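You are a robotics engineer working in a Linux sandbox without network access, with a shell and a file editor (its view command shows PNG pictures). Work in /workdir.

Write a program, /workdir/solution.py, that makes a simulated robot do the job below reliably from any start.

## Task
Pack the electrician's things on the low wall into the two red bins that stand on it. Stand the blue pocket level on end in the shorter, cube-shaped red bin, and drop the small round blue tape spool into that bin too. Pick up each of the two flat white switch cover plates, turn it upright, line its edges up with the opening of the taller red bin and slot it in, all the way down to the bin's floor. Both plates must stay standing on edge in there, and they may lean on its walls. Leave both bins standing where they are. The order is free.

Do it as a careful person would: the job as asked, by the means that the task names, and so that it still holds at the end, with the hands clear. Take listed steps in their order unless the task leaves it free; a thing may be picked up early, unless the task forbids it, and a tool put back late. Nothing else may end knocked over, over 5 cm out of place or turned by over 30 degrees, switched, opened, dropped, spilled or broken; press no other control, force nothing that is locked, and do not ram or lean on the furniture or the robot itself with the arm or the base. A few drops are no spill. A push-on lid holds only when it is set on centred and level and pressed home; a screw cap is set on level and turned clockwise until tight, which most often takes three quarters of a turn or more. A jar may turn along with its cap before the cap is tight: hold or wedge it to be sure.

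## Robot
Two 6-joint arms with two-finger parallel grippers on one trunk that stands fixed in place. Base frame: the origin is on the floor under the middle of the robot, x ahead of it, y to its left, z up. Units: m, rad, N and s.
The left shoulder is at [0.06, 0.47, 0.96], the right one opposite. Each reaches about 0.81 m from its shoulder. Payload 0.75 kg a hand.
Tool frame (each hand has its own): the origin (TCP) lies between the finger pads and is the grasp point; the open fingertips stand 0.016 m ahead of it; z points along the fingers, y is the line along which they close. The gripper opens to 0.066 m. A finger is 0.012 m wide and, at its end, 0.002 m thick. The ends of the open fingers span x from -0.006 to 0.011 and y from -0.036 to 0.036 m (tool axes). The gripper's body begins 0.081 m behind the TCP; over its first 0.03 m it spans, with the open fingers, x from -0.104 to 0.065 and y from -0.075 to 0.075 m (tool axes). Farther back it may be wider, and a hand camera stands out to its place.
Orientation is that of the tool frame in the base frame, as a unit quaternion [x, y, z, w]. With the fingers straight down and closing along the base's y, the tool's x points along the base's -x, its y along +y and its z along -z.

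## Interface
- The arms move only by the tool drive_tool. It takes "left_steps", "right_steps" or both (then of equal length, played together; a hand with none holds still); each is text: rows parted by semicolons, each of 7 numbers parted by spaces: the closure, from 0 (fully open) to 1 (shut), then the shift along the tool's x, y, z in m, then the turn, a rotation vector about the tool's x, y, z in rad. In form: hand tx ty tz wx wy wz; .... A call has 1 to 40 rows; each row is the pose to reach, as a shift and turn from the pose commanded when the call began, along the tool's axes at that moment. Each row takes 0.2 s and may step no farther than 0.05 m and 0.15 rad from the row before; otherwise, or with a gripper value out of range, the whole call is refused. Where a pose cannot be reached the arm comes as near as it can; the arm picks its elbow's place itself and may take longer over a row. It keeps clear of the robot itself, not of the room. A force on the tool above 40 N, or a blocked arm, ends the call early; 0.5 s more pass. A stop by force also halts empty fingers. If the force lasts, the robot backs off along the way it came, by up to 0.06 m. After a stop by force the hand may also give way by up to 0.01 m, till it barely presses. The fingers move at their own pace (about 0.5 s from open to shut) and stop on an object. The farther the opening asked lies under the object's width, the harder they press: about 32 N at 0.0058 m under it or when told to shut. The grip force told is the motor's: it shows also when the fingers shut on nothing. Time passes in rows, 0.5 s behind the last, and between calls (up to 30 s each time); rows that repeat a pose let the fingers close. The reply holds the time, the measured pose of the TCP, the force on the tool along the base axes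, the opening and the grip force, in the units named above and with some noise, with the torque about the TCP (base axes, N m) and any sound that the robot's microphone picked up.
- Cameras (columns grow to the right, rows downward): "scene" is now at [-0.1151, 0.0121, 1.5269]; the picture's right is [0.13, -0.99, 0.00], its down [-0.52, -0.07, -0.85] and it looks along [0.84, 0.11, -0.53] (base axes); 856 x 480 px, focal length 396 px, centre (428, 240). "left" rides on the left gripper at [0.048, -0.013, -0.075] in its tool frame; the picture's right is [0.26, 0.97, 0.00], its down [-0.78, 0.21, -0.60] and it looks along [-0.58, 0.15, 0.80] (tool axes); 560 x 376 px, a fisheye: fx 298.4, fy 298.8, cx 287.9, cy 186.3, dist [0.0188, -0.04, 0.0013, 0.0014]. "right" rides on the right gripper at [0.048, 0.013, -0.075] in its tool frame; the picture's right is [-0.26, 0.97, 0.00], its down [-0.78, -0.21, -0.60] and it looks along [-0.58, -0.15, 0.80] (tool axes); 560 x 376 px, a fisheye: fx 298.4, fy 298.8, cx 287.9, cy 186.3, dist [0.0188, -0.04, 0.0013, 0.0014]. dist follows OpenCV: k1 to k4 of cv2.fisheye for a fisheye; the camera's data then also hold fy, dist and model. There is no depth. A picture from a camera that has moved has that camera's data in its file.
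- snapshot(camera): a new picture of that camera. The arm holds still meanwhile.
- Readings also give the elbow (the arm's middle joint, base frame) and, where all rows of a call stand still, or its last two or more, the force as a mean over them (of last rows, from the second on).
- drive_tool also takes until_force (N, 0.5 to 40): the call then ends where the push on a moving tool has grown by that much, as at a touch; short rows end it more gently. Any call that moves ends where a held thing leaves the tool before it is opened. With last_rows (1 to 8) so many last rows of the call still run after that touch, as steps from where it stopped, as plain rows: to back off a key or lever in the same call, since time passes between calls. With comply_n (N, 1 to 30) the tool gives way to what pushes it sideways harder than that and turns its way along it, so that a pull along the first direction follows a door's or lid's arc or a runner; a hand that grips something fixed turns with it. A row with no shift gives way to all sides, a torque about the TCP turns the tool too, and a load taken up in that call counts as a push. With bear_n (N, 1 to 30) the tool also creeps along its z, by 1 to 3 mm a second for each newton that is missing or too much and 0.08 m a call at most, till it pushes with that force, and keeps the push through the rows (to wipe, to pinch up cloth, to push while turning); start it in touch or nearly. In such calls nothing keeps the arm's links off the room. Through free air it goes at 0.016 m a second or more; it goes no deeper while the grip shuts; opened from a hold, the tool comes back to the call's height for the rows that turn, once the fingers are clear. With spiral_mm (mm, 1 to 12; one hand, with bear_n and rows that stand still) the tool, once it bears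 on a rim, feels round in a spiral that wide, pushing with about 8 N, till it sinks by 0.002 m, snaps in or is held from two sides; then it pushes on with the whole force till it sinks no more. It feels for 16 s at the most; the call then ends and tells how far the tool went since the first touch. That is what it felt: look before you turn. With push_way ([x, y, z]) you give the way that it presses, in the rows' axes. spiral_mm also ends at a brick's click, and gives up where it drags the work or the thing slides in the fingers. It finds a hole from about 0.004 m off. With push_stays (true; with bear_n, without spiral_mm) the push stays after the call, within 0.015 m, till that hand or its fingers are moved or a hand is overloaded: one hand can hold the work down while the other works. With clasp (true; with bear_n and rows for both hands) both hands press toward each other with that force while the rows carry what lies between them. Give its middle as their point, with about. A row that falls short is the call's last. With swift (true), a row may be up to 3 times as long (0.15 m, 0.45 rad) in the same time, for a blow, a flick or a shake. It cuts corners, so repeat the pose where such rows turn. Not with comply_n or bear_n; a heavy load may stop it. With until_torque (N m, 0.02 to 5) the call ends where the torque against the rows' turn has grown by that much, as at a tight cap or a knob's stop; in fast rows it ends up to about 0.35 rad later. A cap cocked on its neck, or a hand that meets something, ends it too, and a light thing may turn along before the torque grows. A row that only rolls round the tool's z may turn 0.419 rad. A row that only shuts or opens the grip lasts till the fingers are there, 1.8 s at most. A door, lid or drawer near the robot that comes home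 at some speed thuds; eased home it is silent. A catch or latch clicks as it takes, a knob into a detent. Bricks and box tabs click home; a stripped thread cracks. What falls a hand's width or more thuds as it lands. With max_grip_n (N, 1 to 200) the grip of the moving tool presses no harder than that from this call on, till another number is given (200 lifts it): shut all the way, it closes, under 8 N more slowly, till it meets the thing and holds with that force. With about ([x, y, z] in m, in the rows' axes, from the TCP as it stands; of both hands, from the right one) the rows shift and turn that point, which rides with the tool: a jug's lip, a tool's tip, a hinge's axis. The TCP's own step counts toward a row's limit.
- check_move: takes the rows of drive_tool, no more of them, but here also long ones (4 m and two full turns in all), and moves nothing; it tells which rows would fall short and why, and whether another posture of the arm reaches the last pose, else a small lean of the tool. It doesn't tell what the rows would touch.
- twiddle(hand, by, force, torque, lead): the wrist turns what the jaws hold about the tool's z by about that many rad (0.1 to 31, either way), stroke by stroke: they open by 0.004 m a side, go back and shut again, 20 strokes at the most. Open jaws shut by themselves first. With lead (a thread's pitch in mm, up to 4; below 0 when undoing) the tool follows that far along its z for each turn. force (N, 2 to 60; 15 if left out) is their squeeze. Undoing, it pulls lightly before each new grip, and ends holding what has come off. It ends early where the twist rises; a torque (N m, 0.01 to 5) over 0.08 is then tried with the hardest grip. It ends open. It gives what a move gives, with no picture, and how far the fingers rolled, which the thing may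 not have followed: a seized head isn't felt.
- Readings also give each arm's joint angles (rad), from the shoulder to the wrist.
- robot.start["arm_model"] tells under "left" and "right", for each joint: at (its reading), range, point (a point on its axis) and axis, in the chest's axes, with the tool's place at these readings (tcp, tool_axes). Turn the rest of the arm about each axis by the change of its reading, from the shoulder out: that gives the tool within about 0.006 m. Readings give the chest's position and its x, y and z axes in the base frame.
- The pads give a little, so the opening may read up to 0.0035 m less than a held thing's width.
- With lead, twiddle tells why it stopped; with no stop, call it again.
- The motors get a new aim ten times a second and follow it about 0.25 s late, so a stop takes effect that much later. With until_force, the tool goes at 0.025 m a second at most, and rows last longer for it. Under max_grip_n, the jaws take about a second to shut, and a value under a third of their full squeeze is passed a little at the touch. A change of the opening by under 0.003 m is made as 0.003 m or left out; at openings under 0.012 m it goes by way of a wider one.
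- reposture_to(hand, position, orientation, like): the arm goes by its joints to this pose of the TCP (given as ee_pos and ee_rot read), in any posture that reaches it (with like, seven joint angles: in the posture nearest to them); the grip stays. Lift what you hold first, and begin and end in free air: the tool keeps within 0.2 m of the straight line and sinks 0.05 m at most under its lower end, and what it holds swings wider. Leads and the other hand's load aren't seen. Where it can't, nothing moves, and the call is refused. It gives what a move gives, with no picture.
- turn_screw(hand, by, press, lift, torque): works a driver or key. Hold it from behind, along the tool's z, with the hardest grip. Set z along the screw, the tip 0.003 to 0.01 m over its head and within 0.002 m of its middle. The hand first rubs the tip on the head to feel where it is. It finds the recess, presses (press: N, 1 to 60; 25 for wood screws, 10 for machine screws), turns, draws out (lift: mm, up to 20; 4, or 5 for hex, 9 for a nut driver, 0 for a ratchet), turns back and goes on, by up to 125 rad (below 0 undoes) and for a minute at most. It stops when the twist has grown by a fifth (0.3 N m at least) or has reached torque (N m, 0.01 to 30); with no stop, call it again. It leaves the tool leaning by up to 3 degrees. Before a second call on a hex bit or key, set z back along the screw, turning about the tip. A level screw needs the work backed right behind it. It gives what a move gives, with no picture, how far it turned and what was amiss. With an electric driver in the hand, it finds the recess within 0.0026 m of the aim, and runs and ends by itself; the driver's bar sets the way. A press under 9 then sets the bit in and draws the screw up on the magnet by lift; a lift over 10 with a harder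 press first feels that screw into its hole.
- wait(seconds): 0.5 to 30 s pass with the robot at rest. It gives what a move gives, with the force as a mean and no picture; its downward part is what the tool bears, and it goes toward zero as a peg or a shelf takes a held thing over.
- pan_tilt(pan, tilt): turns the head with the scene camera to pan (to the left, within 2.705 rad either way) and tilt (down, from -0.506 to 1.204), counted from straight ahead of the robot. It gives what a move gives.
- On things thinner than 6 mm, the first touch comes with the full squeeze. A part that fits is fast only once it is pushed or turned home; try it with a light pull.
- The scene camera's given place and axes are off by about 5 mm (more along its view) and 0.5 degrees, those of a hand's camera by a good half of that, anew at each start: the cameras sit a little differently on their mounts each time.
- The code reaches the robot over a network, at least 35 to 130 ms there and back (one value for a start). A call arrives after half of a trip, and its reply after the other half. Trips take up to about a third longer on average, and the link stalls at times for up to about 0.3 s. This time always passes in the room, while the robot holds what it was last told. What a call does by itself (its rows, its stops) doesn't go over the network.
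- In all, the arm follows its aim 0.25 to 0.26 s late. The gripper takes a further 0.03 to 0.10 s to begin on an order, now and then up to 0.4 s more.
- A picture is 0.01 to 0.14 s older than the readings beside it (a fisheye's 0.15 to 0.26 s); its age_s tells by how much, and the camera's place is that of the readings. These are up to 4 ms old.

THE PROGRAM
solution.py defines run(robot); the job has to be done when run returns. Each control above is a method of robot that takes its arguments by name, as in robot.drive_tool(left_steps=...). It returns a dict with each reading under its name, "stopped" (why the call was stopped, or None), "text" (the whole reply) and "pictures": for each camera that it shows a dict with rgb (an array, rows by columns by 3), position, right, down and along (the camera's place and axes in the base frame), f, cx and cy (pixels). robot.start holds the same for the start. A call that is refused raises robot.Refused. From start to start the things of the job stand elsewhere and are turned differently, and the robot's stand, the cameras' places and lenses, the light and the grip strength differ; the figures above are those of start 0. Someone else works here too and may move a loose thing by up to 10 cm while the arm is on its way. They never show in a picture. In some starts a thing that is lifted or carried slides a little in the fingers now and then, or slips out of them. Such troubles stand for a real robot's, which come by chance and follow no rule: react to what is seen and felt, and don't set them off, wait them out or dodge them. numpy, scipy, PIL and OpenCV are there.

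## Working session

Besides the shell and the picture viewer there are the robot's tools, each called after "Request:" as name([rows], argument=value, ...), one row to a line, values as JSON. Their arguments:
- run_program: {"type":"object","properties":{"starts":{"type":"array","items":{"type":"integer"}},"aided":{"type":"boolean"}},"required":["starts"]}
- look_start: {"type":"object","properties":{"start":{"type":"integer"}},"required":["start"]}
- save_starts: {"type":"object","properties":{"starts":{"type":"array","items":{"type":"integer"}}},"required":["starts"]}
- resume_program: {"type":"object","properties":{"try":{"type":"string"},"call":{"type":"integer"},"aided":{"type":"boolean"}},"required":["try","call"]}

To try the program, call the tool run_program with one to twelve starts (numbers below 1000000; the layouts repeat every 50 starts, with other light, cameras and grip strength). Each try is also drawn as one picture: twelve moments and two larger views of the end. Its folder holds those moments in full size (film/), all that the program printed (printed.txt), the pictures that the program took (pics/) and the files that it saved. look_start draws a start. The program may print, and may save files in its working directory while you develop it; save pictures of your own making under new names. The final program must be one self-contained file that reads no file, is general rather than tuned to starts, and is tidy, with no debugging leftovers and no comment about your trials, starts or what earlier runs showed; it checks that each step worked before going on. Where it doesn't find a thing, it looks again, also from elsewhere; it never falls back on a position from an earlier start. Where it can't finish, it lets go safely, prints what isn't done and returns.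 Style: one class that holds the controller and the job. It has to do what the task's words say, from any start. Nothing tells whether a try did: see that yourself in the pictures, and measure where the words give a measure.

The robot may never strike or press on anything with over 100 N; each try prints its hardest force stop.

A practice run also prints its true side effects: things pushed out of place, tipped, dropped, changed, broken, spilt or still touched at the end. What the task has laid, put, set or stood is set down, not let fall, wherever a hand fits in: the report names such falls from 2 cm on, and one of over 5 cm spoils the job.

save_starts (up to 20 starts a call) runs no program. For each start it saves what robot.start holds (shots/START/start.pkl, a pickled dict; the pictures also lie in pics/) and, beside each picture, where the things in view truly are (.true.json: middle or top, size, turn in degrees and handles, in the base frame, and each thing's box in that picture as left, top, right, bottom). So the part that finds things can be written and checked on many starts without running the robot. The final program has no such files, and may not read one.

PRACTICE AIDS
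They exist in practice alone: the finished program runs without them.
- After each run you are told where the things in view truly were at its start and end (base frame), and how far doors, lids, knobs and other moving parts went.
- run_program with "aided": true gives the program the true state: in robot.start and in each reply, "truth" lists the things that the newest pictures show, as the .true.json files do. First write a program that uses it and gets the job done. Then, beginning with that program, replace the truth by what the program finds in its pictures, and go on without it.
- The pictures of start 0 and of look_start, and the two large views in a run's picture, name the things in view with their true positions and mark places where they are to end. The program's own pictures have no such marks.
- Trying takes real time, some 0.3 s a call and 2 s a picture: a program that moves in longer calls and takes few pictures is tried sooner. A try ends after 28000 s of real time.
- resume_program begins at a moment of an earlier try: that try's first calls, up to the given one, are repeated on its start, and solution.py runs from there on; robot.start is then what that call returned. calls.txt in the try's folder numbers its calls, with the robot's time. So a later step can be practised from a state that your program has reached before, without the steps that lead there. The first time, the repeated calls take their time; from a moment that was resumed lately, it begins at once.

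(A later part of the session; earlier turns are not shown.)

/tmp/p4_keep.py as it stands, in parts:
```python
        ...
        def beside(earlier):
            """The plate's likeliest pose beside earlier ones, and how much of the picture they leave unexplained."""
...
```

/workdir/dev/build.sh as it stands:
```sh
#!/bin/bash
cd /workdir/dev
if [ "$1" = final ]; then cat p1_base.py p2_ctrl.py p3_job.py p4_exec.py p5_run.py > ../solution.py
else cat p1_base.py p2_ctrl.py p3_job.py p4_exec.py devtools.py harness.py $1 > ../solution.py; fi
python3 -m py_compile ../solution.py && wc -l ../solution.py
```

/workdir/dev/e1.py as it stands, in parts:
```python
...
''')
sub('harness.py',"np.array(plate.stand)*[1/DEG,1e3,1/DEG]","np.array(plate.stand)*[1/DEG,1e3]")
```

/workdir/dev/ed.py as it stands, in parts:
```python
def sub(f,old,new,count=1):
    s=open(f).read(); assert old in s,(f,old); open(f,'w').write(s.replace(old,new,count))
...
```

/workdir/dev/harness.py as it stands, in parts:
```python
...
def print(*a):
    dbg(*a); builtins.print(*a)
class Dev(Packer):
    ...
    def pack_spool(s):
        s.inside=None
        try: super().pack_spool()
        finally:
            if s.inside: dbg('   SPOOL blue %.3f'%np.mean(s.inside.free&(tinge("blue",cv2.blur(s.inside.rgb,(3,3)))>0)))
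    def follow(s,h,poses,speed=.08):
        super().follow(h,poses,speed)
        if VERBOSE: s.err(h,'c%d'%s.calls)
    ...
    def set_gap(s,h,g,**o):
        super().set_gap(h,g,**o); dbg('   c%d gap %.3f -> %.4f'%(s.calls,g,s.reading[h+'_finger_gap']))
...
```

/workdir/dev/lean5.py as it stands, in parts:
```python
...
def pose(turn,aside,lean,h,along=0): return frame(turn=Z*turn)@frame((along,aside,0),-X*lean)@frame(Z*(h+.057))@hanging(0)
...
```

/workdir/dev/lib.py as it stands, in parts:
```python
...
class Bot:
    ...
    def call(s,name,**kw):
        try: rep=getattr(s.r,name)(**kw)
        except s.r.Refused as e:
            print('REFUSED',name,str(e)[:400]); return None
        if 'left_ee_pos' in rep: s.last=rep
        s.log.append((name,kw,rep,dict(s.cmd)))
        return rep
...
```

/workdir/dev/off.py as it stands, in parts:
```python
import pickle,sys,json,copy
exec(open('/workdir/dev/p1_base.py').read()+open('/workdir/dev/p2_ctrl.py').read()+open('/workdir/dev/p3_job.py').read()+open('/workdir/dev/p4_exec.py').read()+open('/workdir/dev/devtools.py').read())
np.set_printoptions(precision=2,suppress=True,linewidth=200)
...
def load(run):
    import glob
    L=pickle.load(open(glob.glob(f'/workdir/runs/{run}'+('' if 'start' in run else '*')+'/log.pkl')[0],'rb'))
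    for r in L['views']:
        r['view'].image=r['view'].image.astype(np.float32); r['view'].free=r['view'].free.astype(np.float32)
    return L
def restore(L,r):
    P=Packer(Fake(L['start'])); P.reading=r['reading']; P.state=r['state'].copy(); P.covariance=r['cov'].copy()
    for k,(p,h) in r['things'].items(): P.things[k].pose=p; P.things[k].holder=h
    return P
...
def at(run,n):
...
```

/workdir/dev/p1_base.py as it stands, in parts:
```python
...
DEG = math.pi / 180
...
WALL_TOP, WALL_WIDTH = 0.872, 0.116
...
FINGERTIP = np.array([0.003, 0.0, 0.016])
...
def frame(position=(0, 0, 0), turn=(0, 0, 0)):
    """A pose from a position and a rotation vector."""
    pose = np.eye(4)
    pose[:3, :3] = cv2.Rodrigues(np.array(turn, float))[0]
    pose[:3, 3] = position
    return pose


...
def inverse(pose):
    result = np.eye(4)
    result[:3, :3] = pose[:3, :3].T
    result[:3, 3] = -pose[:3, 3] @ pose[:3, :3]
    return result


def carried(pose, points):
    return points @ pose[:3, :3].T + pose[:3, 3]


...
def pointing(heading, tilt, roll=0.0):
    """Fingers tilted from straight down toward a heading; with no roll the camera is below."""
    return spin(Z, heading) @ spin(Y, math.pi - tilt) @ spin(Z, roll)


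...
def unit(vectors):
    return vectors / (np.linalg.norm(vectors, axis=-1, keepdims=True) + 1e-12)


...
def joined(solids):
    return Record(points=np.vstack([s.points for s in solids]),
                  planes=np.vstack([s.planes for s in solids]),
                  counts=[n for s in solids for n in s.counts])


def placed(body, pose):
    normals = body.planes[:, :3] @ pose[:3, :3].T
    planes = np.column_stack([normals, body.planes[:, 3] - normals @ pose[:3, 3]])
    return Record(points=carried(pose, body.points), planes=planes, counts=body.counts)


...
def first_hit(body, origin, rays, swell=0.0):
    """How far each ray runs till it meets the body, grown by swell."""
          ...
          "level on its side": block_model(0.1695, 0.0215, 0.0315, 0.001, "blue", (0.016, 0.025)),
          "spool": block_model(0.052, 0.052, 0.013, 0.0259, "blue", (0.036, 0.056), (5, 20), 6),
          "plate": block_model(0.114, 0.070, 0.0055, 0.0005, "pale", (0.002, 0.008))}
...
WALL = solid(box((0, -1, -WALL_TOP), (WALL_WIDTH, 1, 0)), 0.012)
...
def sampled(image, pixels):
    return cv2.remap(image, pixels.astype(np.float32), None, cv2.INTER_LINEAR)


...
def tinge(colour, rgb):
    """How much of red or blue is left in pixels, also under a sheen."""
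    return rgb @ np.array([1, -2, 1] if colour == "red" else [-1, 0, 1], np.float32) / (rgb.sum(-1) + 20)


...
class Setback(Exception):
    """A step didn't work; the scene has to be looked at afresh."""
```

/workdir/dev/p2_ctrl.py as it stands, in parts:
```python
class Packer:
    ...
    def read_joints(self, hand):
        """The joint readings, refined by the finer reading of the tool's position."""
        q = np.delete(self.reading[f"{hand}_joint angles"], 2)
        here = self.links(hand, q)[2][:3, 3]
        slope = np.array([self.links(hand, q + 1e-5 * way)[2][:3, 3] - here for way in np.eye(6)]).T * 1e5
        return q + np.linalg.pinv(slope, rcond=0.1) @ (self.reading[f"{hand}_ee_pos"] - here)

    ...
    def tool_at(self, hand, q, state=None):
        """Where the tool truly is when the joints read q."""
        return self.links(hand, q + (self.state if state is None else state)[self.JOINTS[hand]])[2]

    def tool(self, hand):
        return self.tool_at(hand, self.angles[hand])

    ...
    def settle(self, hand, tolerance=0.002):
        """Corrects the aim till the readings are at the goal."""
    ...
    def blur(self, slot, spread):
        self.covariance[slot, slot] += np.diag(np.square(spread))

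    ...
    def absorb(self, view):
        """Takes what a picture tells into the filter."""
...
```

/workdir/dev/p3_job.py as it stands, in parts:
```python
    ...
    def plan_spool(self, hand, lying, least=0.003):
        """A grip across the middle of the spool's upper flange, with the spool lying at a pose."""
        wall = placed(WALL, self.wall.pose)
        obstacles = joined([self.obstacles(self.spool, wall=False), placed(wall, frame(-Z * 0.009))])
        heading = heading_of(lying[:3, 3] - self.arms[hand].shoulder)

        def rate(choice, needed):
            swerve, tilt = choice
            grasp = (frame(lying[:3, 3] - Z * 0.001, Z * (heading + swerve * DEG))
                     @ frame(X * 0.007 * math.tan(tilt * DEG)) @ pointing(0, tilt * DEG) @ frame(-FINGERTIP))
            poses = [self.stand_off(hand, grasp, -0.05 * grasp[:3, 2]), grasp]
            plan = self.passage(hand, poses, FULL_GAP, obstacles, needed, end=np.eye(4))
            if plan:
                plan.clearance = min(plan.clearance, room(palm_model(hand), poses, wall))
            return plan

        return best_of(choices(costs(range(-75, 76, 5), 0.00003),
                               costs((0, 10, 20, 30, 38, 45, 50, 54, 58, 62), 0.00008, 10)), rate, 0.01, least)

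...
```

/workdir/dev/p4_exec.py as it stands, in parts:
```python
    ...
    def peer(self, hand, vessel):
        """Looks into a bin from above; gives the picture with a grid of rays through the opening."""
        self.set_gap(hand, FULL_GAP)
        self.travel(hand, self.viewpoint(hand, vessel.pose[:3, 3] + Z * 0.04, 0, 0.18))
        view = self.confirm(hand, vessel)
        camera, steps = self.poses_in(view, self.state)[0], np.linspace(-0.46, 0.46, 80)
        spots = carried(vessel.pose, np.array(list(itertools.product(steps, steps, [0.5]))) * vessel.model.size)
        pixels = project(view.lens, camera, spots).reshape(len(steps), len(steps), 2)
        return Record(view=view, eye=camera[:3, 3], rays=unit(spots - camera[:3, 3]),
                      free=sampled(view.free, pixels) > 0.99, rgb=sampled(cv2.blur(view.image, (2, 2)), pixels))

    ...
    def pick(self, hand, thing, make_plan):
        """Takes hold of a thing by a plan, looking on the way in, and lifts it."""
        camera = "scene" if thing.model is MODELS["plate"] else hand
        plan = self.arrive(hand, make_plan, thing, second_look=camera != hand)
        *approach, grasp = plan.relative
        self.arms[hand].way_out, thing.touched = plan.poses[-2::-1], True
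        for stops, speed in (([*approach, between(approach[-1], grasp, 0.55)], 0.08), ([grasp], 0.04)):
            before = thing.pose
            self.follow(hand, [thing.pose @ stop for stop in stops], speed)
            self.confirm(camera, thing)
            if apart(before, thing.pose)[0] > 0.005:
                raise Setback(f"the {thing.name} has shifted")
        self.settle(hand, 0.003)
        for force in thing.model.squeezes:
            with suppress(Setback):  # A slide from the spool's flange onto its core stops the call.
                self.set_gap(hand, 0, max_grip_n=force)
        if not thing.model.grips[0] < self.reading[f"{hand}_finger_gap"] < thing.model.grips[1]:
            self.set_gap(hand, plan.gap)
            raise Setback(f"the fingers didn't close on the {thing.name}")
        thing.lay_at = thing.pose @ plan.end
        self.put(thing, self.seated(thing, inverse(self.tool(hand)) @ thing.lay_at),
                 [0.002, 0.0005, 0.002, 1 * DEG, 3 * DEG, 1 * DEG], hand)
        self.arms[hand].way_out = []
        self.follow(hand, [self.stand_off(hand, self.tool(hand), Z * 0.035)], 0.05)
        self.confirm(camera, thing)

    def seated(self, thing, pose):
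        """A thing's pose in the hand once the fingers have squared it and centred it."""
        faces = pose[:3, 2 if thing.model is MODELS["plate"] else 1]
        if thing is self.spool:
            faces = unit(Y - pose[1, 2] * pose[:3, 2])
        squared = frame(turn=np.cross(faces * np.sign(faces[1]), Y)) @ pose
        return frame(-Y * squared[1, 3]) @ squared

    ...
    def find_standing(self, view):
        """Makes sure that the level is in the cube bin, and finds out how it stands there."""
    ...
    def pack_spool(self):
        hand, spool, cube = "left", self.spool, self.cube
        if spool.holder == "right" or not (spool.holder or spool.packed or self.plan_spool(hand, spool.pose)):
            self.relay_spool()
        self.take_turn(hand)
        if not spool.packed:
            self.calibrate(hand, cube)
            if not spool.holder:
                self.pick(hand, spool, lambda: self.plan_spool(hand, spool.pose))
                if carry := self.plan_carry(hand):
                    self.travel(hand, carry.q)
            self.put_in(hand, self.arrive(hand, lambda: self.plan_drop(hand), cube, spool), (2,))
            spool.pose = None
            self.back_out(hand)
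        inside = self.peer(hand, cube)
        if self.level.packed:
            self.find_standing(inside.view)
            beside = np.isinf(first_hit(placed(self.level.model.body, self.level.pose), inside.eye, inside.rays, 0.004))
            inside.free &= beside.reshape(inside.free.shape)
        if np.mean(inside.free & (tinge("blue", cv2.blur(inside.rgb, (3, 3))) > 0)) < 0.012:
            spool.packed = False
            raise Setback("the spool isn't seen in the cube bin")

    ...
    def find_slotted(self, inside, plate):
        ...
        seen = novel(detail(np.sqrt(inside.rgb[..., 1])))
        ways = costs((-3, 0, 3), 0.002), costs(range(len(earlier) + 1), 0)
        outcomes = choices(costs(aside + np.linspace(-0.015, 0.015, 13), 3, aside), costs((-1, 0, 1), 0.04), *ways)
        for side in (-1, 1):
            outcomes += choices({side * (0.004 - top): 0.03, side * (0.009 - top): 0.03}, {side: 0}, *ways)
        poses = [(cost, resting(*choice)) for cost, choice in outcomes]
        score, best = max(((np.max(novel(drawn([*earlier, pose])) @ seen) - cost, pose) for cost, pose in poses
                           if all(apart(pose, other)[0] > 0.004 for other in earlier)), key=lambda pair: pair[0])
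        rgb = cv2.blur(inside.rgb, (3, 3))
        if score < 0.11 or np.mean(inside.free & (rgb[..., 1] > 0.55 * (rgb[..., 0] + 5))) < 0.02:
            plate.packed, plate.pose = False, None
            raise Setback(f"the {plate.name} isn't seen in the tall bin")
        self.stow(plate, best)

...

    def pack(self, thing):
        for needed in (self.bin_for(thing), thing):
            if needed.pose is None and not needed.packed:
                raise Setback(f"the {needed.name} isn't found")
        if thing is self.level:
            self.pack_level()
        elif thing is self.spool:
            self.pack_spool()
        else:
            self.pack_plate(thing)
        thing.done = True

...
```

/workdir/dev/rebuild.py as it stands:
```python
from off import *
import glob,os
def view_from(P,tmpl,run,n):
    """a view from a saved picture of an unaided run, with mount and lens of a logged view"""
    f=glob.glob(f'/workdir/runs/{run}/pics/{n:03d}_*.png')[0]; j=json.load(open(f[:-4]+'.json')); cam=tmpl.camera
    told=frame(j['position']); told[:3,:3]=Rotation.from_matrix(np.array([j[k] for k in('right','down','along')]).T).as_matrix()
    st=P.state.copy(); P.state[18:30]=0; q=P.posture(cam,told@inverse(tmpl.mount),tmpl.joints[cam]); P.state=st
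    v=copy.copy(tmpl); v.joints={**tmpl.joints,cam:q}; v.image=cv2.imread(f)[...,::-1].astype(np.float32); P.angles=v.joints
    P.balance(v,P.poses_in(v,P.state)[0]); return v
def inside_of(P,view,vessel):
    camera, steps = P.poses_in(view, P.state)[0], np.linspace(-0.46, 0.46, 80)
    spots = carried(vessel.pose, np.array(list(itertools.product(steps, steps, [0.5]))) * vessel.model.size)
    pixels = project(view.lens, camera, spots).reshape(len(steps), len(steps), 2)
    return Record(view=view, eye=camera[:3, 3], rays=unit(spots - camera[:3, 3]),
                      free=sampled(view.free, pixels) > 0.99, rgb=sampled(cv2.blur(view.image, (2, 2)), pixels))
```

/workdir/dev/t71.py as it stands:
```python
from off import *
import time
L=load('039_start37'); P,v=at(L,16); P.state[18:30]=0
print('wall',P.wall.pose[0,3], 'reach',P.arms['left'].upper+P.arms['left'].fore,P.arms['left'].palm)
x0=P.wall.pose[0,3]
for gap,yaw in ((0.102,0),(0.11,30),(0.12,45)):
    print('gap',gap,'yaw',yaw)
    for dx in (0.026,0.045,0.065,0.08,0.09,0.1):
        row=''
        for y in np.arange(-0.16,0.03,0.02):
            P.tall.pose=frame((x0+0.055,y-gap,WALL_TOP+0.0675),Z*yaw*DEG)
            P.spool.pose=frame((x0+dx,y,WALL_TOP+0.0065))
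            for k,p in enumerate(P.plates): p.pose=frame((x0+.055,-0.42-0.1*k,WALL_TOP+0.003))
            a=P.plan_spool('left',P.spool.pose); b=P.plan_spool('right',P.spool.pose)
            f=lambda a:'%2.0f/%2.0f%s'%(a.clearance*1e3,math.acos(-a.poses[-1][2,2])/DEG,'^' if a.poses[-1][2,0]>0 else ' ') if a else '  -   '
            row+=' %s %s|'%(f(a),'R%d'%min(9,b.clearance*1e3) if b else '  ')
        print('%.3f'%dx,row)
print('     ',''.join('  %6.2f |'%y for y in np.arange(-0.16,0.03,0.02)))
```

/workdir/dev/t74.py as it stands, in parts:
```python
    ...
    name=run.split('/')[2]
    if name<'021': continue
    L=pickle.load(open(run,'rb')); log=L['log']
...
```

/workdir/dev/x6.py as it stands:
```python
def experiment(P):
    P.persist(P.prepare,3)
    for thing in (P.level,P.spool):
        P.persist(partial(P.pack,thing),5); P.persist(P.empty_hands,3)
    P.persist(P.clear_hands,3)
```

View /tmp/a.png

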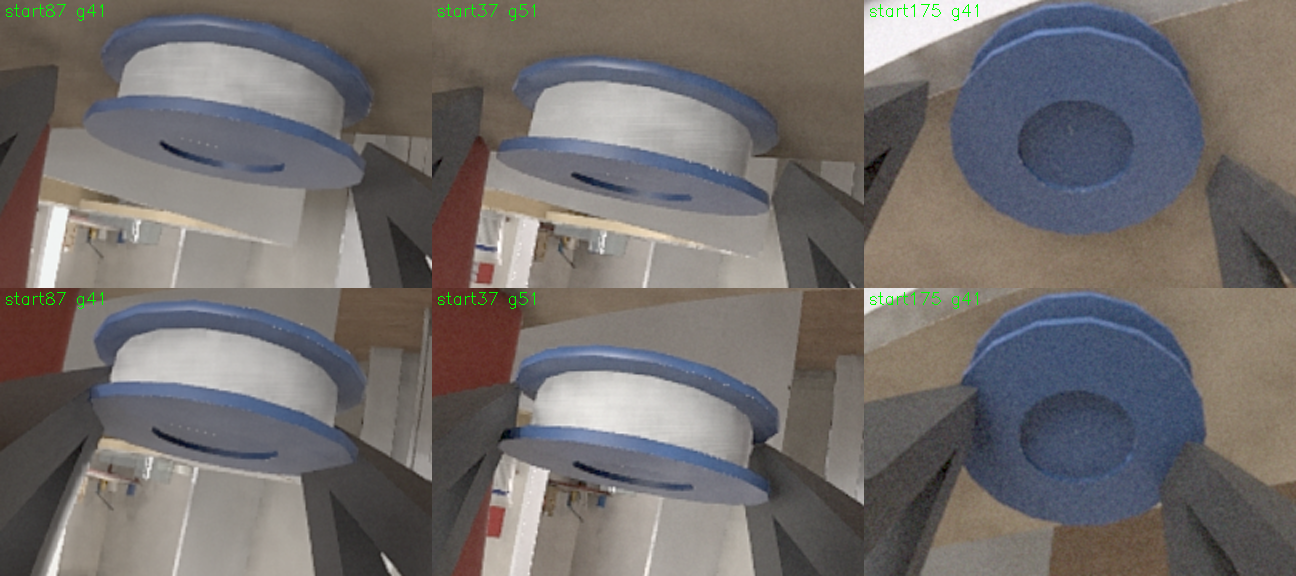

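```bash
cd /workdir/dev; grep -nE "TRUTH|SPOOL|release|PLAN cube" ../runs/040_start137/debug.txt | cut -c1-200; ls ../runs/040_start137/pics/*left.png | xargs -n1 basename | tr '\n' ' '; n=$(grep -B3 SPOOL ../runs/040_start137/debug.txt | grep -oE "^ v[0-9]+ c[0-9]+" | tail -1 | cut -dc -f2); echo $n; python3 - <<'E'
from off import *
L=load('040_start137'); import re
n=int(re.findall(r'TRUTH v(\d+)',open('../runs/040_start137/debug.txt').read())[1])
t=[]
for k in (n-1,n):
    v=[r for r in L['views'] if r['n']==k][0]['view']; t.append(cv2.resize((255*np.clip(v.image/255,0,1)**.6)[20:300,140:440,::-1].astype(np.uint8),None,fx=1.8,fy=1.8))
cv2.imwrite('/tmp/a.png',np.hstack(t))
E
```

```text
11:  PLAN cube bin 0.0s ('cl 0.0171', array([ 0.42,  0.15,  1.72,  1.58, -0.62,  1.71]), '', '', '')
20:   release left at [0.6006 0.3609 0.9991] err [-0.1 -1.4  5.2] 0.7° F [3.2, -0.6, 7.2] gap 0.0313
24:   TRUTH v14 [('pocket l', (0.612, 0.366, 0.961), -34.0), ('parts bi', (0.576, 0.383, 0.919), 106.0)]
34:  PLAN cube bin 0.6s ('cl 0.0056', array([ 0.08,  0.17,  1.66,  0.36,  0.72, -0.59]), '', '', '')
38:   release left at [0.5721 0.3853 0.9836] err [0.5 0.5 2. ] 0.2° F [3.4, -0.2, 6.4] gap 0.0501
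43:   TRUTH v21 [('pocket l', (0.612, 0.366, 0.961), -13.0), ('thread t', (0.59, 0.38, 0.901), -125.0), ('parts bi', (0.576, 0.383, 0.919), 106.0)]
45:   SPOOL blue 0.010
000_left.png 004_left.png 018_left.png 021_left.png 028_left.png 031_left.png 035_left.png 040_left.png 052_left.png 058_left.png 062_left.png 079_left.png 085_left.png 089_left.png 092_left.png 098_left.png 111_left.png 116_left.png 129_left.png 151_left.png 156_left.png 159_left.png 196_left.png 200_left.png 204_left.png 108
```

View /tmp/a.png

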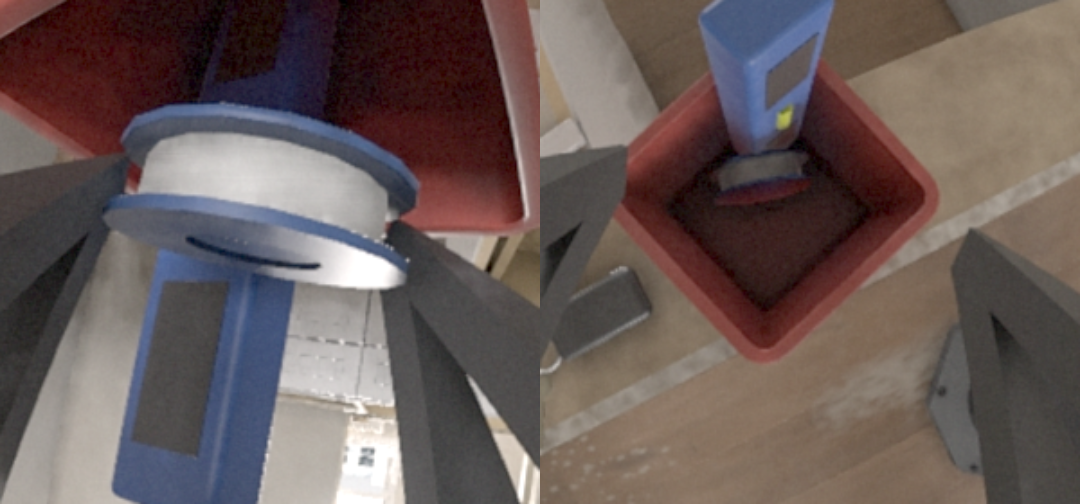

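```bash
cd /workdir/dev; cat > t76.py <<'E'
from rebuild import *
import re
pos=[];neg=[]
for run in sorted(glob.glob('../runs/0[34]*/log.pkl')):
    name=run.split('/')[2]; txt=open(run[:-7]+'debug.txt').read(); L=load(name)
    for n,body in re.findall(r"TRUTH v(\d+) \[(.*'parts bi.*)\]",txt):
        if 'switch' in body: continue
        P,v=at(L,int(n))
        if not P.level.packed: continue
        P.absorb(v); s=inside_of(P,v,P.cube)
        try: P.find_standing(v)
        except Setback: continue
        s.free&=np.isinf(first_hit(placed(P.level.model.body,P.level.pose),s.eye,s.rays,0.004)).reshape(s.free.shape)
        rgb=cv2.blur(s.rgb,(3,3)); R,G,B=rgb.transpose(2,0,1)
        f=[np.mean(s.free&m) for m in (tinge('blue',rgb)>0,G>.55*(R+5),G>.7*(R+5),G>.8*(R+5),(G>.7*(R+5))|(B>R))]
        (pos if 'thread' in body else neg).append(f)
np.set_printoptions(precision=3)
pos=np.array(pos);neg=np.array(neg); print(len(pos),len(neg)); print(np.sort(pos,0)[:5]); print(np.sort(neg,0)[-5:])
E
python3 t76.py
```

```text
62 64
[[0.01  0.028 0.    0.    0.027]
 [0.079 0.031 0.    0.    0.081]
 [0.098 0.033 0.    0.    0.098]
 [0.106 0.037 0.    0.    0.106]
 [0.108 0.043 0.    0.    0.108]]
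[[0.    0.    0.    0.    0.   ]
 [0.    0.001 0.    0.    0.001]
 [0.    0.001 0.    0.    0.001]
 [0.001 0.002 0.001 0.    0.001]
 [0.002 0.002 0.001 0.    0.002]]
```

```bash
cd /workdir/dev; python3 - <<'E'
from ed import *
sub('p1_base.py','"blue", (0.036, 0.056), (5, 20), 6)','"blue", (0.036, 0.045), (5, 20), 6)')
sub('p3_job.py','''        """A grip across the middle of the spool's upper flange, with the spool lying at a pose."""
        wall = placed(WALL, self.wall.pose)
        obstacles = joined([self.obstacles(self.spool, wall=False), placed(wall, frame(-Z * 0.009))])
''','''        """A grip across the middle of the spool, lying at a pose, with the fingertips above its lower flange."""
        wall = placed(WALL, self.wall.pose)
        obstacles = joined([self.obstacles(self.spool, wall=False), placed(wall, frame(-Z * 0.006))])
''')
sub('p3_job.py','''            grasp = (frame(lying[:3, 3] - Z * 0.001, Z * (heading + swerve * DEG))
                     @ frame(X * 0.007 * math.tan(tilt * DEG)) @ pointing(0, tilt * DEG) @ frame(-FINGERTIP))''','''            tip = frame((0.007 * math.tan(tilt * DEG), 0, 0.006 * math.sin(tilt * DEG) - 0.0025))
            grasp = frame(lying[:3, 3], Z * (heading + swerve * DEG)) @ tip @ pointing(0, tilt * DEG) @ frame(-FINGERTIP)''')
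sub('p4_exec.py','''        self.settle(hand, 0.003)
        for force in thing.model.squeezes:
            with suppress(Setback):  # A slide from the spool's flange onto its core stops the call.
                self.set_gap(hand, 0, max_grip_n=force)
        if not thing.model.grips[0] < self.reading[f"{hand}_finger_gap"] < thing.model.grips[1]:
            self.set_gap(hand, plan.gap)
            raise Setback(f"the fingers didn't close on the {thing.name}")
''','''        self.settle(hand, 0.003)
        self.close_on(hand, thing, plan.gap)
''')
sub('p4_exec.py','''    def seated(self''','''    def close_on(self, hand, thing, gap, regrips=2):
        """Shuts the fingers with a thing's forces in turn, checking the opening after each.

        Fingers that have caught the spool's lower flange, where it would pop out, try again higher up.
        """
        narrowest, widest = thing.model.grips
        for force in thing.model.squeezes:
            with suppress(Setback):  # A slide from the spool's flange onto its core stops the call.
                self.set_gap(hand, 0, max_grip_n=force)
            opening = self.reading[f"{hand}_finger_gap"]
            if narrowest < opening < widest:
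                continue
            self.set_gap(hand, gap)
            if thing is not self.spool or opening < widest or not regrips:
                raise Setback(f"the fingers didn't close on the {thing.name}")
            self.follow(hand, [frame(Z * 0.0025) @ self.tool(hand)], 0.04)
            self.settle(hand, 0.0015)
            return self.close_on(hand, thing, gap, regrips - 1)

    def seated(self''')
sub('p4_exec.py','''        """Looks into a bin from above; gives the picture with a grid of rays through the opening."""''','''        """Looks into a bin from above; gives the picture, a grid of rays through the opening and what they meet."""''')
sub('p4_exec.py','''        return Record(view=view, eye=camera[:3, 3], rays=unit(spots - camera[:3, 3]),
                      free=sampled(view.free, pixels) > 0.99, rgb=sampled(cv2.blur(view.image, (2, 2)), pixels))''','''        free, rgb = sampled(view.free, pixels) > 0.99, sampled(cv2.blur(view.image, (2, 2)), pixels)
        red, green, blue = cv2.split(cv2.blur(rgb, (3, 3)))
        return Record(view=view, eye=camera[:3, 3], rays=unit(spots - camera[:3, 3]), free=free, rgb=rgb,
                      not_red=(free & ((green > 0.55 * (red + 5)) | (blue > red))).ravel())''')
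sub('p4_exec.py','''            beside = np.isinf(first_hit(placed(self.level.model.body, self.level.pose), inside.eye, inside.rays, 0.004))
            inside.free &= beside.reshape(inside.free.shape)
        if np.mean(inside.free & (tinge("blue", cv2.blur(inside.rgb, (3, 3))) > 0)) < 0.012:''','''            level = placed(self.level.model.body, self.level.pose)
            inside.not_red &= np.isinf(first_hit(level, inside.eye, inside.rays, 0.004))
        if inside.not_red.mean() < 0.012:''')
sub('p4_exec.py','''        rgb = cv2.blur(inside.rgb, (3, 3))
        if score < 0.11 or np.mean(inside.free & (rgb[..., 1] > 0.55 * (rgb[..., 0] + 5))) < 0.02:''','''        if score < 0.11 or inside.not_red.mean() < 0.02:''')
sub('p4_exec.py','''    def pack(self, thing):
''','''    def pack(self, thing):
        if thing is self.spool and thing.touched and thing.pose is None:
            thing.packed = True  # It may have fallen into its bin, which is looked into next.
''')
sub('harness.py','''np.mean(s.inside.free&(tinge("blue",cv2.blur(s.inside.rgb,(3,3)))>0))''','s.inside.not_red.mean()')
E
python3 t71.py
cat > t77.py <<'E'
from off import *
import glob,re
rows=[]
for run in sorted(glob.glob('../runs/0[234]*/log.pkl')):
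    name=run.split('/')[2]
    if name<'025': continue
    L=pickle.load(open(run,'rb')); log=L['log']
    for i,c in enumerate(log):
        if c['args'].get('max_grip_n')==200 and 'left_steps' in c['args']:
            h='left'; r=c['reply']; g1=r[h+'_finger_gap']
            v=[v for v in L['views'] if v['reading']['time_s']<r['time_s']][-1]; P=restore(L,v); P.reading=r; T=P.tool_at(h,P.read_joints(h)); sp=P.level.pose
            tip=carried(T,FINGERTIP); rel=carried(inverse(sp),tip); tilt=math.acos(-T[2,2])/DEG
            out='ok'; gs=[]
            for d in log[i:]:
                rows_=d['args'].get(h+'_steps','')
                if rows_ and float(rows_.split()[0])<0.9: break
                gs.append(d['reply'][h+'_finger_gap'])
                if gs[-1]<0.015 or 'left the tool' in (d['reply'].get('stopped') or ''): out='LOST +%d'%(d['n']-c['n']); break
            rows.append((out,tilt,name,g1*1e3,(tip[2]-WALL_TOP)*1e3,abs(rel[0])*1e3,r[h+'_gripper_force']))
for r in sorted(rows):
    if r[0]!='ok': print('%s tilt %2.0f %s g %.1f z %.1f up %.0f F %.0f'%r)
ok=np.array([[r[1],*r[3:]] for r in rows if r[0]=='ok']); print(len(ok)); print(np.percentile(ok,[0,10,50,90,100],axis=0))
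E
python3 t77.py
```

```text
wall 0.5182246760362669 reach 0.6058781833308667 0.19966537005700308
gap 0.102 yaw 0
0.026    -    R9|   -    R9| 10/62  R9| 10/54  R9| 10/50  R9| 10/50  R9| 10/45  R9| 10/38  R9| 10/30  R9| 10/30  R6|
0.045    -    R9|   -    R9|   -    R9| 10/62  R9| 10/54  R9| 10/50  R9| 10/45  R9| 10/38  R8| 10/38  R4| 10/30    |
0.065    -    R9|   -    R9|   -    R9|   -    R9| 10/58  R9| 10/54  R9| 10/50  R9| 10/45  R5| 10/38    | 10/38    |
0.080    -    R9|   -    R9|   -    R8|   -    R7|   -    R3|  9/54  R3| 10/50    | 10/50    | 10/45    | 10/38    |
0.090    -    R9|   -    R9|   -    R9|   -    R8|   -    R3|  3/58    |  9/54    | 10/50    | 10/45    | 10/45    |
0.100    -    R9|   -    R9|   -    R7|   -    R5|   -      |   -      | 10/54    | 10/54    | 10/50    | 10/45    |
gap 0.11 yaw 30
0.026    -    R9|   -    R9| 10/62  R9| 10/54  R9| 10/50  R9| 10/50  R9| 10/45  R9| 10/38  R9| 10/30  R9| 10/30  R9|
0.045    -    R9|   -    R9|   -    R9| 10/62  R9| 10/54  R9| 10/50  R9| 10/45  R9| 10/38  R9| 10/38  R9| 10/30  R9|
0.065    -    R9|   -    R9|   -    R9|   -    R9| 10/58  R9| 10/54  R9| 10/50  R9| 10/45  R9| 10/38  R9| 10/38  R4|
0.080    -    R9|   -    R9|   -    R9|   -    R9|   -    R9|  9/54  R7| 10/50  R4| 10/50  R4| 10/45    | 10/38    |
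0.090    -    R9|   -    R9|   -    R8|   -    R7|   -    R7|  3/58  R3|  9/54    | 10/50    | 10/45    | 10/45    |
0.100    -    R9|   -    R9|   -    R9|   -    R5|   -      |   -      | 10/54    | 10/54    | 10/50    | 10/45    |
gap 0.12 yaw 45
0.026    -    R9|   -    R9| 10/62  R9| 10/54  R9| 10/50  R9| 10/50  R9| 10/45  R9| 10/38  R9| 10/30  R9| 10/30  R9|
0.045    -    R9|   -    R9|   -    R9| 10/62  R9| 10/54  R9| 10/50  R9| 10/45  R9| 10/38  R9| 10/38  R9| 10/30  R9|
0.065    -    R9|   -    R9|   -    R9|   -    R9| 10/58  R9| 10/54  R9| 10/50  R9| 10/45  R8| 10/38  R8| 10/38  R4|
0.080    -    R9|   -    R9|   -    R9|   -    R9|   -    R9|  9/54  R7| 10/50  R7| 10/50  R4| 10/45    | 10/38    |
0.090    -    R9|   -    R9|   -    R8|   -    R7|   -    R8|  3/58  R5|  9/54    | 10/50    | 10/45    | 10/45    |
0.100    -    R9|   -    R9|   -    R9|   -    R8|   -    R5|   -    R3| 10/54    | 10/54    | 10/50    | 10/45    |
         -0.16 |   -0.14 |   -0.12 |   -0.10 |   -0.08 |   -0.06 |   -0.04 |   -0.02 |   -0.00 |    0.02 |
LOST +1 tilt  6 037_start175 g 32.0 z 9.2 up 61 F 33
LOST +1 tilt 15 036_start170 g 31.1 z 8.6 up 36 F 33
LOST +1 tilt 15 027_start110 g 31.4 z 7.5 up 35 F 30
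LOST +1 tilt 16 035_start156 g 32.3 z 9.3 up 36 F 24
LOST +1 tilt 30 025_start22 g 31.3 z 6.2 up 25 F 33
LOST +1 tilt 30 026_start29 g 31.3 z 9.1 up 26 F 33
LOST +1 tilt 30 037_start178 g 31.3 z 7.6 up 26 F 33
LOST +4 tilt 15 035_start160 g 31.4 z 9.0 up 26 F 22
LOST +4 tilt 30 025_start22 g 31.3 z 5.3 up 36 F 33
LOST +4 tilt 30 033_start27 g 31.2 z 7.6 up 25 F 33
LOST +5 tilt 15 027_start109 g 31.2 z 9.2 up 35 F 33
99
[[ 0.05 31.1   5.33 23.52 19.5 ]
 [ 6.28 31.2   7.14 25.1  23.28]
 [15.99 31.3   8.24 34.51 32.5 ]
 [29.99 32.2   9.48 44.98 33.3 ]
 [30.33 33.7  10.96 61.82 33.5 ]]
```

```bash
cd /workdir/dev; ./build.sh x6.py
```

```text
2164 ../solution.py
```

Request:
run_program(starts=[37,137,51,101,66,67,117,1], aided=true)

```text
start 37: the program ran to its end; ended at 156 s after 124 calls; force stops 0; side effects: none; picture: runs/041_start37/film.png
truly, at the start (base frame, m): pocket level middle [0.569, 0.186, 0.883], turned 74.0 degrees; thread tape spool middle [0.595, -0.03, 0.878], turned -50.0 degrees; switch cover plate middle [0.565, -0.363, 0.875], turned 29.0 degrees; switch cover plate middle [0.56, -0.497, 0.875], turned -90.0 degrees; tall parts bin middle [0.562, -0.132, 0.939], turned -9.0 degrees; shed door key middle [0.531, 0.569, 0.873], turned to -0.0 degrees (shut -22.0, open 22.0); side door key middle [0.57, 0.589, 0.873], turned to 0.0 degrees (shut -22.0, open 22.0); key bunch middle [0.57, 0.507, 0.879], turned -90.0 degrees
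truly, at the end (base frame, m): pocket level middle [0.608, 0.369, 0.961], turned -14.0 degrees; parts bin top [0.576, 0.383, 0.876], turned 106.0 degrees; thread tape spool middle [0.559, 0.391, 0.882], turned -30.0 degrees; switch cover plate middle [0.565, -0.363, 0.875], turned 29.0 degrees; tall parts bin top [0.562, -0.132, 0.876], turned -9.0 degrees; switch cover plate middle [0.56, -0.497, 0.875], turned -90.0 degrees; bottle cap middle [0.575, -0.74, 1.162], turned -90.0 degrees; shed door key middle [0.531, 0.569, 0.873], turned to -0.0 degrees (shut -22.0, open 22.0); steel water bottle middle [0.575, -0.74, 0.997], turned -90.0 degrees; sealed wire nut pack middle [0.564, -0.626, 0.906], turned -100.0 degrees; key bunch middle [0.57, 0.507, 0.879], turned -90.0 degrees; side door key middle [0.57, 0.589, 0.873], turned to 0.0 degrees (shut -22.0, open 22.0); parts bin middle [0.576, 0.383, 0.919], turned 106.0 degrees
truly, parts that move: shed door key turns from -22 (shut) to 22 (open) degrees: -0 at the start, -0 to -0 on the way, -0 at the end; side door key turns from -22 (shut) to 22 (open) degrees: 0 at the start, 0 to 0 on the way, 0 at the end; front door key turns from -22 (shut) to 22 (open) degrees: 0 at the start, 0 to 0 on the way, 0 at the end
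calls 124 pictures 23 real 139 s sim 156.1

start 137: the program ran to its end; ended at 135 s after 110 calls; force stops 0; side effects: none; picture: runs/041_start137/film.png
truly, at the start (base frame, m): pocket level middle [0.569, 0.186, 0.883], turned 74.0 degrees; thread tape spool middle [0.595, -0.03, 0.878], turned -50.0 degrees; switch cover plate middle [0.565, -0.363, 0.875], turned 29.0 degrees; switch cover plate middle [0.56, -0.497, 0.875], turned -90.0 degrees; tall parts bin middle [0.562, -0.132, 0.939], turned -9.0 degrees
truly, at the end (base frame, m): pocket level middle [0.606, 0.367, 0.961], turned -20.0 degrees; parts bin top [0.576, 0.383, 0.876], turned 106.0 degrees; thread tape spool middle [0.561, 0.392, 0.882], turned -32.0 degrees; switch cover plate middle [0.565, -0.363, 0.875], turned 29.0 degrees; tall parts bin top [0.562, -0.132, 0.876], turned -9.0 degrees; switch cover plate middle [0.56, -0.497, 0.875], turned -90.0 degrees; bottle cap middle [0.575, -0.741, 1.162], turned -90.0 degrees; shed door key middle [0.531, 0.569, 0.873], turned to -0.0 degrees (shut -22.0, open 22.0); steel water bottle middle [0.575, -0.741, 0.997], turned -90.0 degrees; sealed wire nut pack middle [0.564, -0.626, 0.906], turned -100.0 degrees; key bunch middle [0.57, 0.507, 0.879], turned -90.0 degrees; side door key middle [0.57, 0.589, 0.873], turned to 0.0 degrees (shut -22.0, open 22.0); parts bin middle [0.576, 0.383, 0.919], turned 106.0 degrees
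truly, parts that move: shed door key turns from -22 (shut) to 22 (open) degrees: -0 at the start, -0 to -0 on the way, -0 at the end; side door key turns from -22 (shut) to 22 (open) degrees: 0 at the start, 0 to 0 on the way, 0 at the end; front door key turns from -22 (shut) to 22 (open) degrees: 0 at the start, 0 to 0 on the way, 0 at the end
calls 110 pictures 21 real 116 s sim 135.2

start 51: the program ran to its end; ended at 143 s after 120 calls; force stops 0; side effects: none; picture: runs/041_start51/film.png
truly, at the start (base frame, m): pocket level middle [0.556, 0.208, 0.883], turned -120.0 degrees; thread tape spool middle [0.59, -0.067, 0.878], turned 108.0 degrees; switch cover plate middle [0.557, -0.317, 0.875], turned -178.0 degrees; switch cover plate middle [0.56, -0.447, 0.875], turned -90.0 degrees; tall parts bin middle [0.573, -0.187, 0.939], turned 114.0 degrees
truly, at the end (base frame, m): pocket level middle [0.584, 0.388, 0.961], turned -42.0 degrees; parts bin top [0.554, 0.406, 0.876], turned 11.0 degrees; thread tape spool middle [0.539, 0.406, 0.882], turned 131.0 degrees; switch cover plate middle [0.557, -0.317, 0.875], turned -178.0 degrees; tall parts bin top [0.573, -0.187, 0.876], turned 114.0 degrees; switch cover plate middle [0.56, -0.447, 0.875], turned -90.0 degrees; bottle cap middle [0.575, -0.69, 1.162], turned -90.0 degrees; steel water bottle middle [0.575, -0.69, 0.997], turned -90.0 degrees; shed door key middle [0.531, 0.619, 0.873], turned to -0.0 degrees (shut -22.0, open 22.0); sealed wire nut pack middle [0.564, -0.576, 0.906], turned -100.0 degrees; parts bin middle [0.554, 0.406, 0.919], turned 11.0 degrees; key bunch middle [0.57, 0.557, 0.879], turned -90.0 degrees; side door key middle [0.57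, 0.639, 0.873], turned to 0.0 degrees (shut -22.0, open 22.0); front door key middle [0.609, 0.619, 0.873], turned to 0.0 degrees (shut -22.0, open 22.0)
truly, parts that move: shed door key turns from -22 (shut) to 22 (open) degrees: -0 at the start, -0 to -0 on the way, -0 at the end; side door key turns from -22 (shut) to 22 (open) degrees: 0 at the start, 0 to 0 on the way, 0 at the end; front door key turns from -22 (shut) to 22 (open) degrees: 0 at the start, 0 to 0 on the way, 0 at the end
Setback: the spool isn't where it was
calls 120 pictures 23 real 129 s sim 142.6

start 101: the program ran to its end; ended at 169 s after 144 calls; force stops 0; side effects: none; picture: runs/041_start101/film.png
truly, at the start (base frame, m): pocket level middle [0.556, 0.208, 0.883], turned -121.0 degrees; thread tape spool middle [0.59, -0.067, 0.878], turned 108.0 degrees; switch cover plate middle [0.557, -0.317, 0.875], turned -178.0 degrees; switch cover plate middle [0.56, -0.447, 0.875], turned -90.0 degrees; shed door key middle [0.531, 0.619, 0.873], turned to -0.0 degrees (shut -22.0, open 22.0); tall parts bin middle [0.573, -0.187, 0.939], turned 114.0 degrees; side door key middle [0.57, 0.639, 0.873], turned to 0.0 degrees (shut -22.0, open 22.0); key bunch middle [0.57, 0.557, 0.879], turned -90.0 degrees
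truly, at the end (base frame, m): pocket level middle [0.586, 0.389, 0.961], turned -36.0 degrees; parts bin top [0.555, 0.406, 0.876], turned 11.0 degrees; thread tape spool middle [0.536, 0.418, 0.882], turned 120.0 degrees; switch cover plate middle [0.557, -0.317, 0.875], turned -178.0 degrees; tall parts bin top [0.573, -0.187, 0.876], turned 114.0 degrees; switch cover plate middle [0.56, -0.447, 0.875], turned -90.0 degrees; bottle cap middle [0.575, -0.691, 1.162], turned -90.0 degrees; steel water bottle middle [0.575, -0.691, 0.997], turned -90.0 degrees; shed door key middle [0.531, 0.619, 0.873], turned to -0.0 degrees (shut -22.0, open 22.0); sealed wire nut pack middle [0.564, -0.576, 0.906], turned -100.0 degrees; parts bin middle [0.555, 0.406, 0.919], turned 11.0 degrees; key bunch middle [0.57, 0.557, 0.879], turned -90.0 degrees; side door key middle [0.57, 0.639, 0.873], turned to 0.0 degrees (shut -22.0, open 22.0)
truly, parts that move: shed door key turns from -22 (shut) to 22 (open) degrees: -0 at the start, -0 to -0 on the way, -0 at the end; side door key turns from -22 (shut) to 22 (open) degrees: 0 at the start, 0 to 0 on the way, 0 at the end; front door key turns from -22 (shut) to 22 (open) degrees: 0 at the start, 0 to 0 on the way, 0 at the end
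Setback: the left arm was stopped: stopped in row 12 (left hand): the held thing left the tool; the commanded pose is now the measured one
calls 144 pictures 29 real 160 s sim 169.1

start 66: the program ran to its end; ended at 162 s after 135 calls; force stops 0; side effects: none; picture: runs/041_start66/film.png
truly, at the start (base frame, m): pocket level middle [0.562, 0.23, 0.883], turned -130.0 degrees; thread tape spool middle [0.594, -0.019, 0.878], turned -150.0 degrees; switch cover plate middle [0.557, -0.326, 0.875], turned -179.0 degrees; switch cover plate middle [0.56, -0.447, 0.875], turned -90.0 degrees; tall parts bin middle [0.569, -0.126, 0.939], turned 19.0 degrees
truly, at the end (base frame, m): pocket level middle [0.594, 0.373, 0.961], turned -39.0 degrees; parts bin top [0.566, 0.395, 0.876], turned -177.0 degrees; thread tape spool middle [0.555, 0.403, 0.882], turned -143.0 degrees; switch cover plate middle [0.557, -0.326, 0.875], turned -179.0 degrees; tall parts bin top [0.569, -0.126, 0.876], turned 19.0 degrees; switch cover plate middle [0.56, -0.447, 0.875], turned -90.0 degrees; bottle cap middle [0.575, -0.691, 1.162], turned -90.0 degrees; steel water bottle middle [0.575, -0.691, 0.997], turned -90.0 degrees; shed door key middle [0.531, 0.619, 0.873], turned to -0.0 degrees (shut -22.0, open 22.0); sealed wire nut pack middle [0.564, -0.576, 0.906], turned -100.0 degrees; key bunch middle [0.57, 0.557, 0.879], turned -90.0 degrees; parts bin middle [0.566, 0.395, 0.919], turned -177.0 degrees; side door key middle [0.57, 0.639, 0.873], turned to 0.0 degrees (shut -22.0, open 22.0)
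truly, parts that move: shed door key turns from -22 (shut) to 22 (open) degrees: -0 at the start, -0 to -0 on the way, -0 at the end; side door key turns from -22 (shut) to 22 (open) degrees: 0 at the start, 0 to 0 on the way, 0 at the end; front door key turns from -22 (shut) to 22 (open) degrees: 0 at the start, 0 to 0 on the way, 0 at the end
Setback: the level isn't where it was
calls 135 pictures 27 real 149 s sim 161.8

start 67: the program ran to its end; ended at 140 s after 114 calls; force stops 0; side effects: none; picture: runs/041_start67/film.png
truly, at the start (base frame, m): pocket level middle [0.576, 0.192, 0.883], turned -130.0 degrees; thread tape spool middle [0.546, -0.07, 0.878], turned -155.0 degrees; switch cover plate middle [0.557, -0.31, 0.875], turned 179.0 degrees; switch cover plate middle [0.56, -0.447, 0.875], turned -90.0 degrees; tall parts bin middle [0.586, -0.189, 0.939], turned 179.0 degrees
truly, at the end (base frame, m): pocket level middle [0.599, 0.322, 0.961], turned -32.0 degrees; parts bin top [0.57, 0.344, 0.876], turned 4.0 degrees; thread tape spool middle [0.562, 0.347, 0.882], turned -150.0 degrees; switch cover plate middle [0.557, -0.31, 0.875], turned 179.0 degrees; tall parts bin top [0.586, -0.189, 0.876], turned 179.0 degrees; switch cover plate middle [0.56, -0.447, 0.875], turned -90.0 degrees; bottle cap middle [0.575, -0.691, 1.162], turned -90.0 degrees; steel water bottle middle [0.575, -0.691, 0.997], turned -90.0 degrees; sealed wire nut pack middle [0.564, -0.576, 0.906], turned -100.0 degrees; shed door key middle [0.531, 0.619, 0.873], turned to -0.0 degrees (shut -22.0, open 22.0); key bunch middle [0.57, 0.557, 0.879], turned -90.0 degrees; side door key middle [0.57, 0.639, 0.873], turned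 to 0.0 degrees (shut -22.0, open 22.0)
truly, parts that move: shed door key turns from -22 (shut) to 22 (open) degrees: -0 at the start, -0 to -0 on the way, -0 at the end; side door key turns from -22 (shut) to 22 (open) degrees: 0 at the start, 0 to 0 on the way, 0 at the end; front door key turns from -22 (shut) to 22 (open) degrees: 0 at the start, 0 to 0 on the way, 0 at the end
calls 114 pictures 21 real 128 s sim 139.8

start 117: the program ran to its end; ended at 144 s after 118 calls; force stops 0; side effects: none; picture: runs/041_start117/film.png
truly, at the start (base frame, m): pocket level middle [0.576, 0.192, 0.883], turned -130.0 degrees; thread tape spool middle [0.546, -0.07, 0.878], turned -154.0 degrees; switch cover plate middle [0.557, -0.31, 0.875], turned 179.0 degrees; switch cover plate middle [0.56, -0.447, 0.875], turned -90.0 degrees; tall parts bin middle [0.586, -0.189, 0.939], turned 179.0 degrees; shed door key middle [0.531, 0.619, 0.873], turned to -0.0 degrees (shut -22.0, open 22.0); side door key middle [0.57, 0.639, 0.873], turned to 0.0 degrees (shut -22.0, open 22.0); key bunch middle [0.57, 0.557, 0.879], turned -90.0 degrees; front door key middle [0.609, 0.619, 0.873], turned to 0.0 degrees (shut -22.0, open 22.0)
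truly, at the end (base frame, m): pocket level middle [0.598, 0.32, 0.961], turned -36.0 degrees; parts bin top [0.57, 0.344, 0.876], turned 4.0 degrees; thread tape spool middle [0.559, 0.353, 0.882], turned -137.0 degrees; switch cover plate middle [0.557, -0.31, 0.875], turned 179.0 degrees; tall parts bin top [0.586, -0.189, 0.876], turned 179.0 degrees; switch cover plate middle [0.56, -0.447, 0.875], turned -90.0 degrees; bottle cap middle [0.575, -0.69, 1.162], turned -90.0 degrees; steel water bottle middle [0.575, -0.69, 0.997], turned -90.0 degrees; sealed wire nut pack middle [0.564, -0.576, 0.906], turned -100.0 degrees; shed door key middle [0.531, 0.619, 0.873], turned to -0.0 degrees (shut -22.0, open 22.0); key bunch middle [0.57, 0.557, 0.879], turned -90.0 degrees; side door key middle [0.57, 0.639, 0.873], turned to 0.0 degrees (shut -22.0, open 22.0); parts bin middle [0.57, 0.344, 0.919], turned 4.0 degrees
truly, parts that move: shed door key turns from -22 (shut) to 22 (open) degrees: -0 at the start, -0 to -0 on the way, -0 at the end; side door key turns from -22 (shut) to 22 (open) degrees: 0 at the start, 0 to 0 on the way, 0 at the end; front door key turns from -22 (shut) to 22 (open) degrees: 0 at the start, 0 to 0 on the way, 0 at the end
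calls 118 pictures 22 real 133 s sim 144.4

start 1: the program ran to its end; ended at 139 s after 111 calls; force stops 0; side effects: none; picture: runs/041_start1/film.png
truly, at the start (base frame, m): pocket level middle [0.556, 0.208, 0.883], turned -121.0 degrees; thread tape spool middle [0.59, -0.067, 0.878], turned 108.0 degrees; switch cover plate middle [0.557, -0.317, 0.875], turned -178.0 degrees; switch cover plate middle [0.56, -0.447, 0.875], turned -90.0 degrees; tall parts bin middle [0.573, -0.187, 0.939], turned 114.0 degrees
truly, at the end (base frame, m): pocket level middle [0.585, 0.386, 0.961], turned -41.0 degrees; parts bin top [0.555, 0.406, 0.876], turned 11.0 degrees; thread tape spool middle [0.546, 0.411, 0.882], turned 125.0 degrees; switch cover plate middle [0.557, -0.317, 0.875], turned -178.0 degrees; tall parts bin top [0.573, -0.187, 0.876], turned 114.0 degrees; switch cover plate middle [0.56, -0.447, 0.875], turned -90.0 degrees; bottle cap middle [0.575, -0.691, 1.162], turned -90.0 degrees; steel water bottle middle [0.575, -0.691, 0.997], turned -90.0 degrees; shed door key middle [0.531, 0.619, 0.873], turned to -0.0 degrees (shut -22.0, open 22.0); sealed wire nut pack middle [0.564, -0.576, 0.906], turned -100.0 degrees; parts bin middle [0.555, 0.406, 0.919], turned 11.0 degrees; key bunch middle [0.57, 0.557, 0.879], turned -90.0 degrees; side door key middle [0.57, 0.639, 0.873], turned to 0.0 degrees (shut -22.0, open 22.0)
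truly, parts that move: shed door key turns from -22 (shut) to 22 (open) degrees: -0 at the start, -0 to -0 on the way, -0 at the end; side door key turns from -22 (shut) to 22 (open) degrees: 0 at the start, 0 to 0 on the way, 0 at the end; front door key turns from -22 (shut) to 22 (open) degrees: 0 at the start, 0 to 0 on the way, 0 at the end
calls 111 pictures 21 real 120 s sim 138.5
```

```bash
cd /workdir/dev; sed -i "s/if name<'021': continue/if name<sys.argv[1]: continue/" t74.py; python3 t74.py 041; grep -A3 -B6 STOP ../runs/041_start101/debug.txt | cut -c1-200
```

```text
38 041_start51 l g 41 41 z 7.5 fwd 5.7 min 41 ok
50 041_start137 l g 41 41 z 8.5 fwd 7.7 min 41 ok
50 041_start37 l g 41 41 z 7.2 fwd 7.8 min 40 ok
50 041_start66 l g 41 41 z 8.7 fwd 8.2 min 40 ok
54 041_start1 l g 41 40 z 6.7 fwd 8.6 min 40 ok
54 041_start101 l g 37 37 z 7.0 fwd 9.3 min 36 ok
54 041_start67 l g 41 40 z 8.9 fwd 9.4 min 40 ok
54 041_start117 l g 41 41 z 9.6 fwd 8.4 min 40 ok
  PLAN level 0.3s ('cl 0.0104', array([ 0.75,  0.8 ,  0.8 , -0.49,  1.55,  1.84]), '', '', '')
 v06 c20 left sur 5 wall 0.99/6; cube 0.94/87 (4,4,0,-0°); leve 0.87/138 (4,3,-0,0°);
 v07 c23 left sur 2 cube 0.88/93 (3,3,0,-0°); leve 0.94/123 (3,3,-0,0°);
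 v08 c26 left sur 2 cube 0.78/95 (3,3,0,-1°); leve 0.87/114 (3,3,-0,0°);
   c27 gap 0.000 -> 0.0312
 v09 c30 left sur 1 cube 0.96/54 (3,3,0,-1°); leve 0.94/69 (3,3,0,-1°);
   STOP 31 stopped in row 12 (left hand): the held thing left the tool; the commanded pose is now the measured one
Setback: the left arm was stopped: stopped in row 12 (left hand): the held thing left the tool; the commanded pose is now the measured one
   c33 gap 0.066 -> 0.0660
 v10 c38 scene sur 0 wall 0.99/39; tall 0.91/57; cube 0.87/48 (3,4,0,-1°); leve 0.90/37 (4,1,-0,-1°); spoo 0.92/24 (7,-1,0,0°); firs 0.86/33 (3,-7,-0,1°); seco 0.71/33 (7,-4,-0,0°);
```

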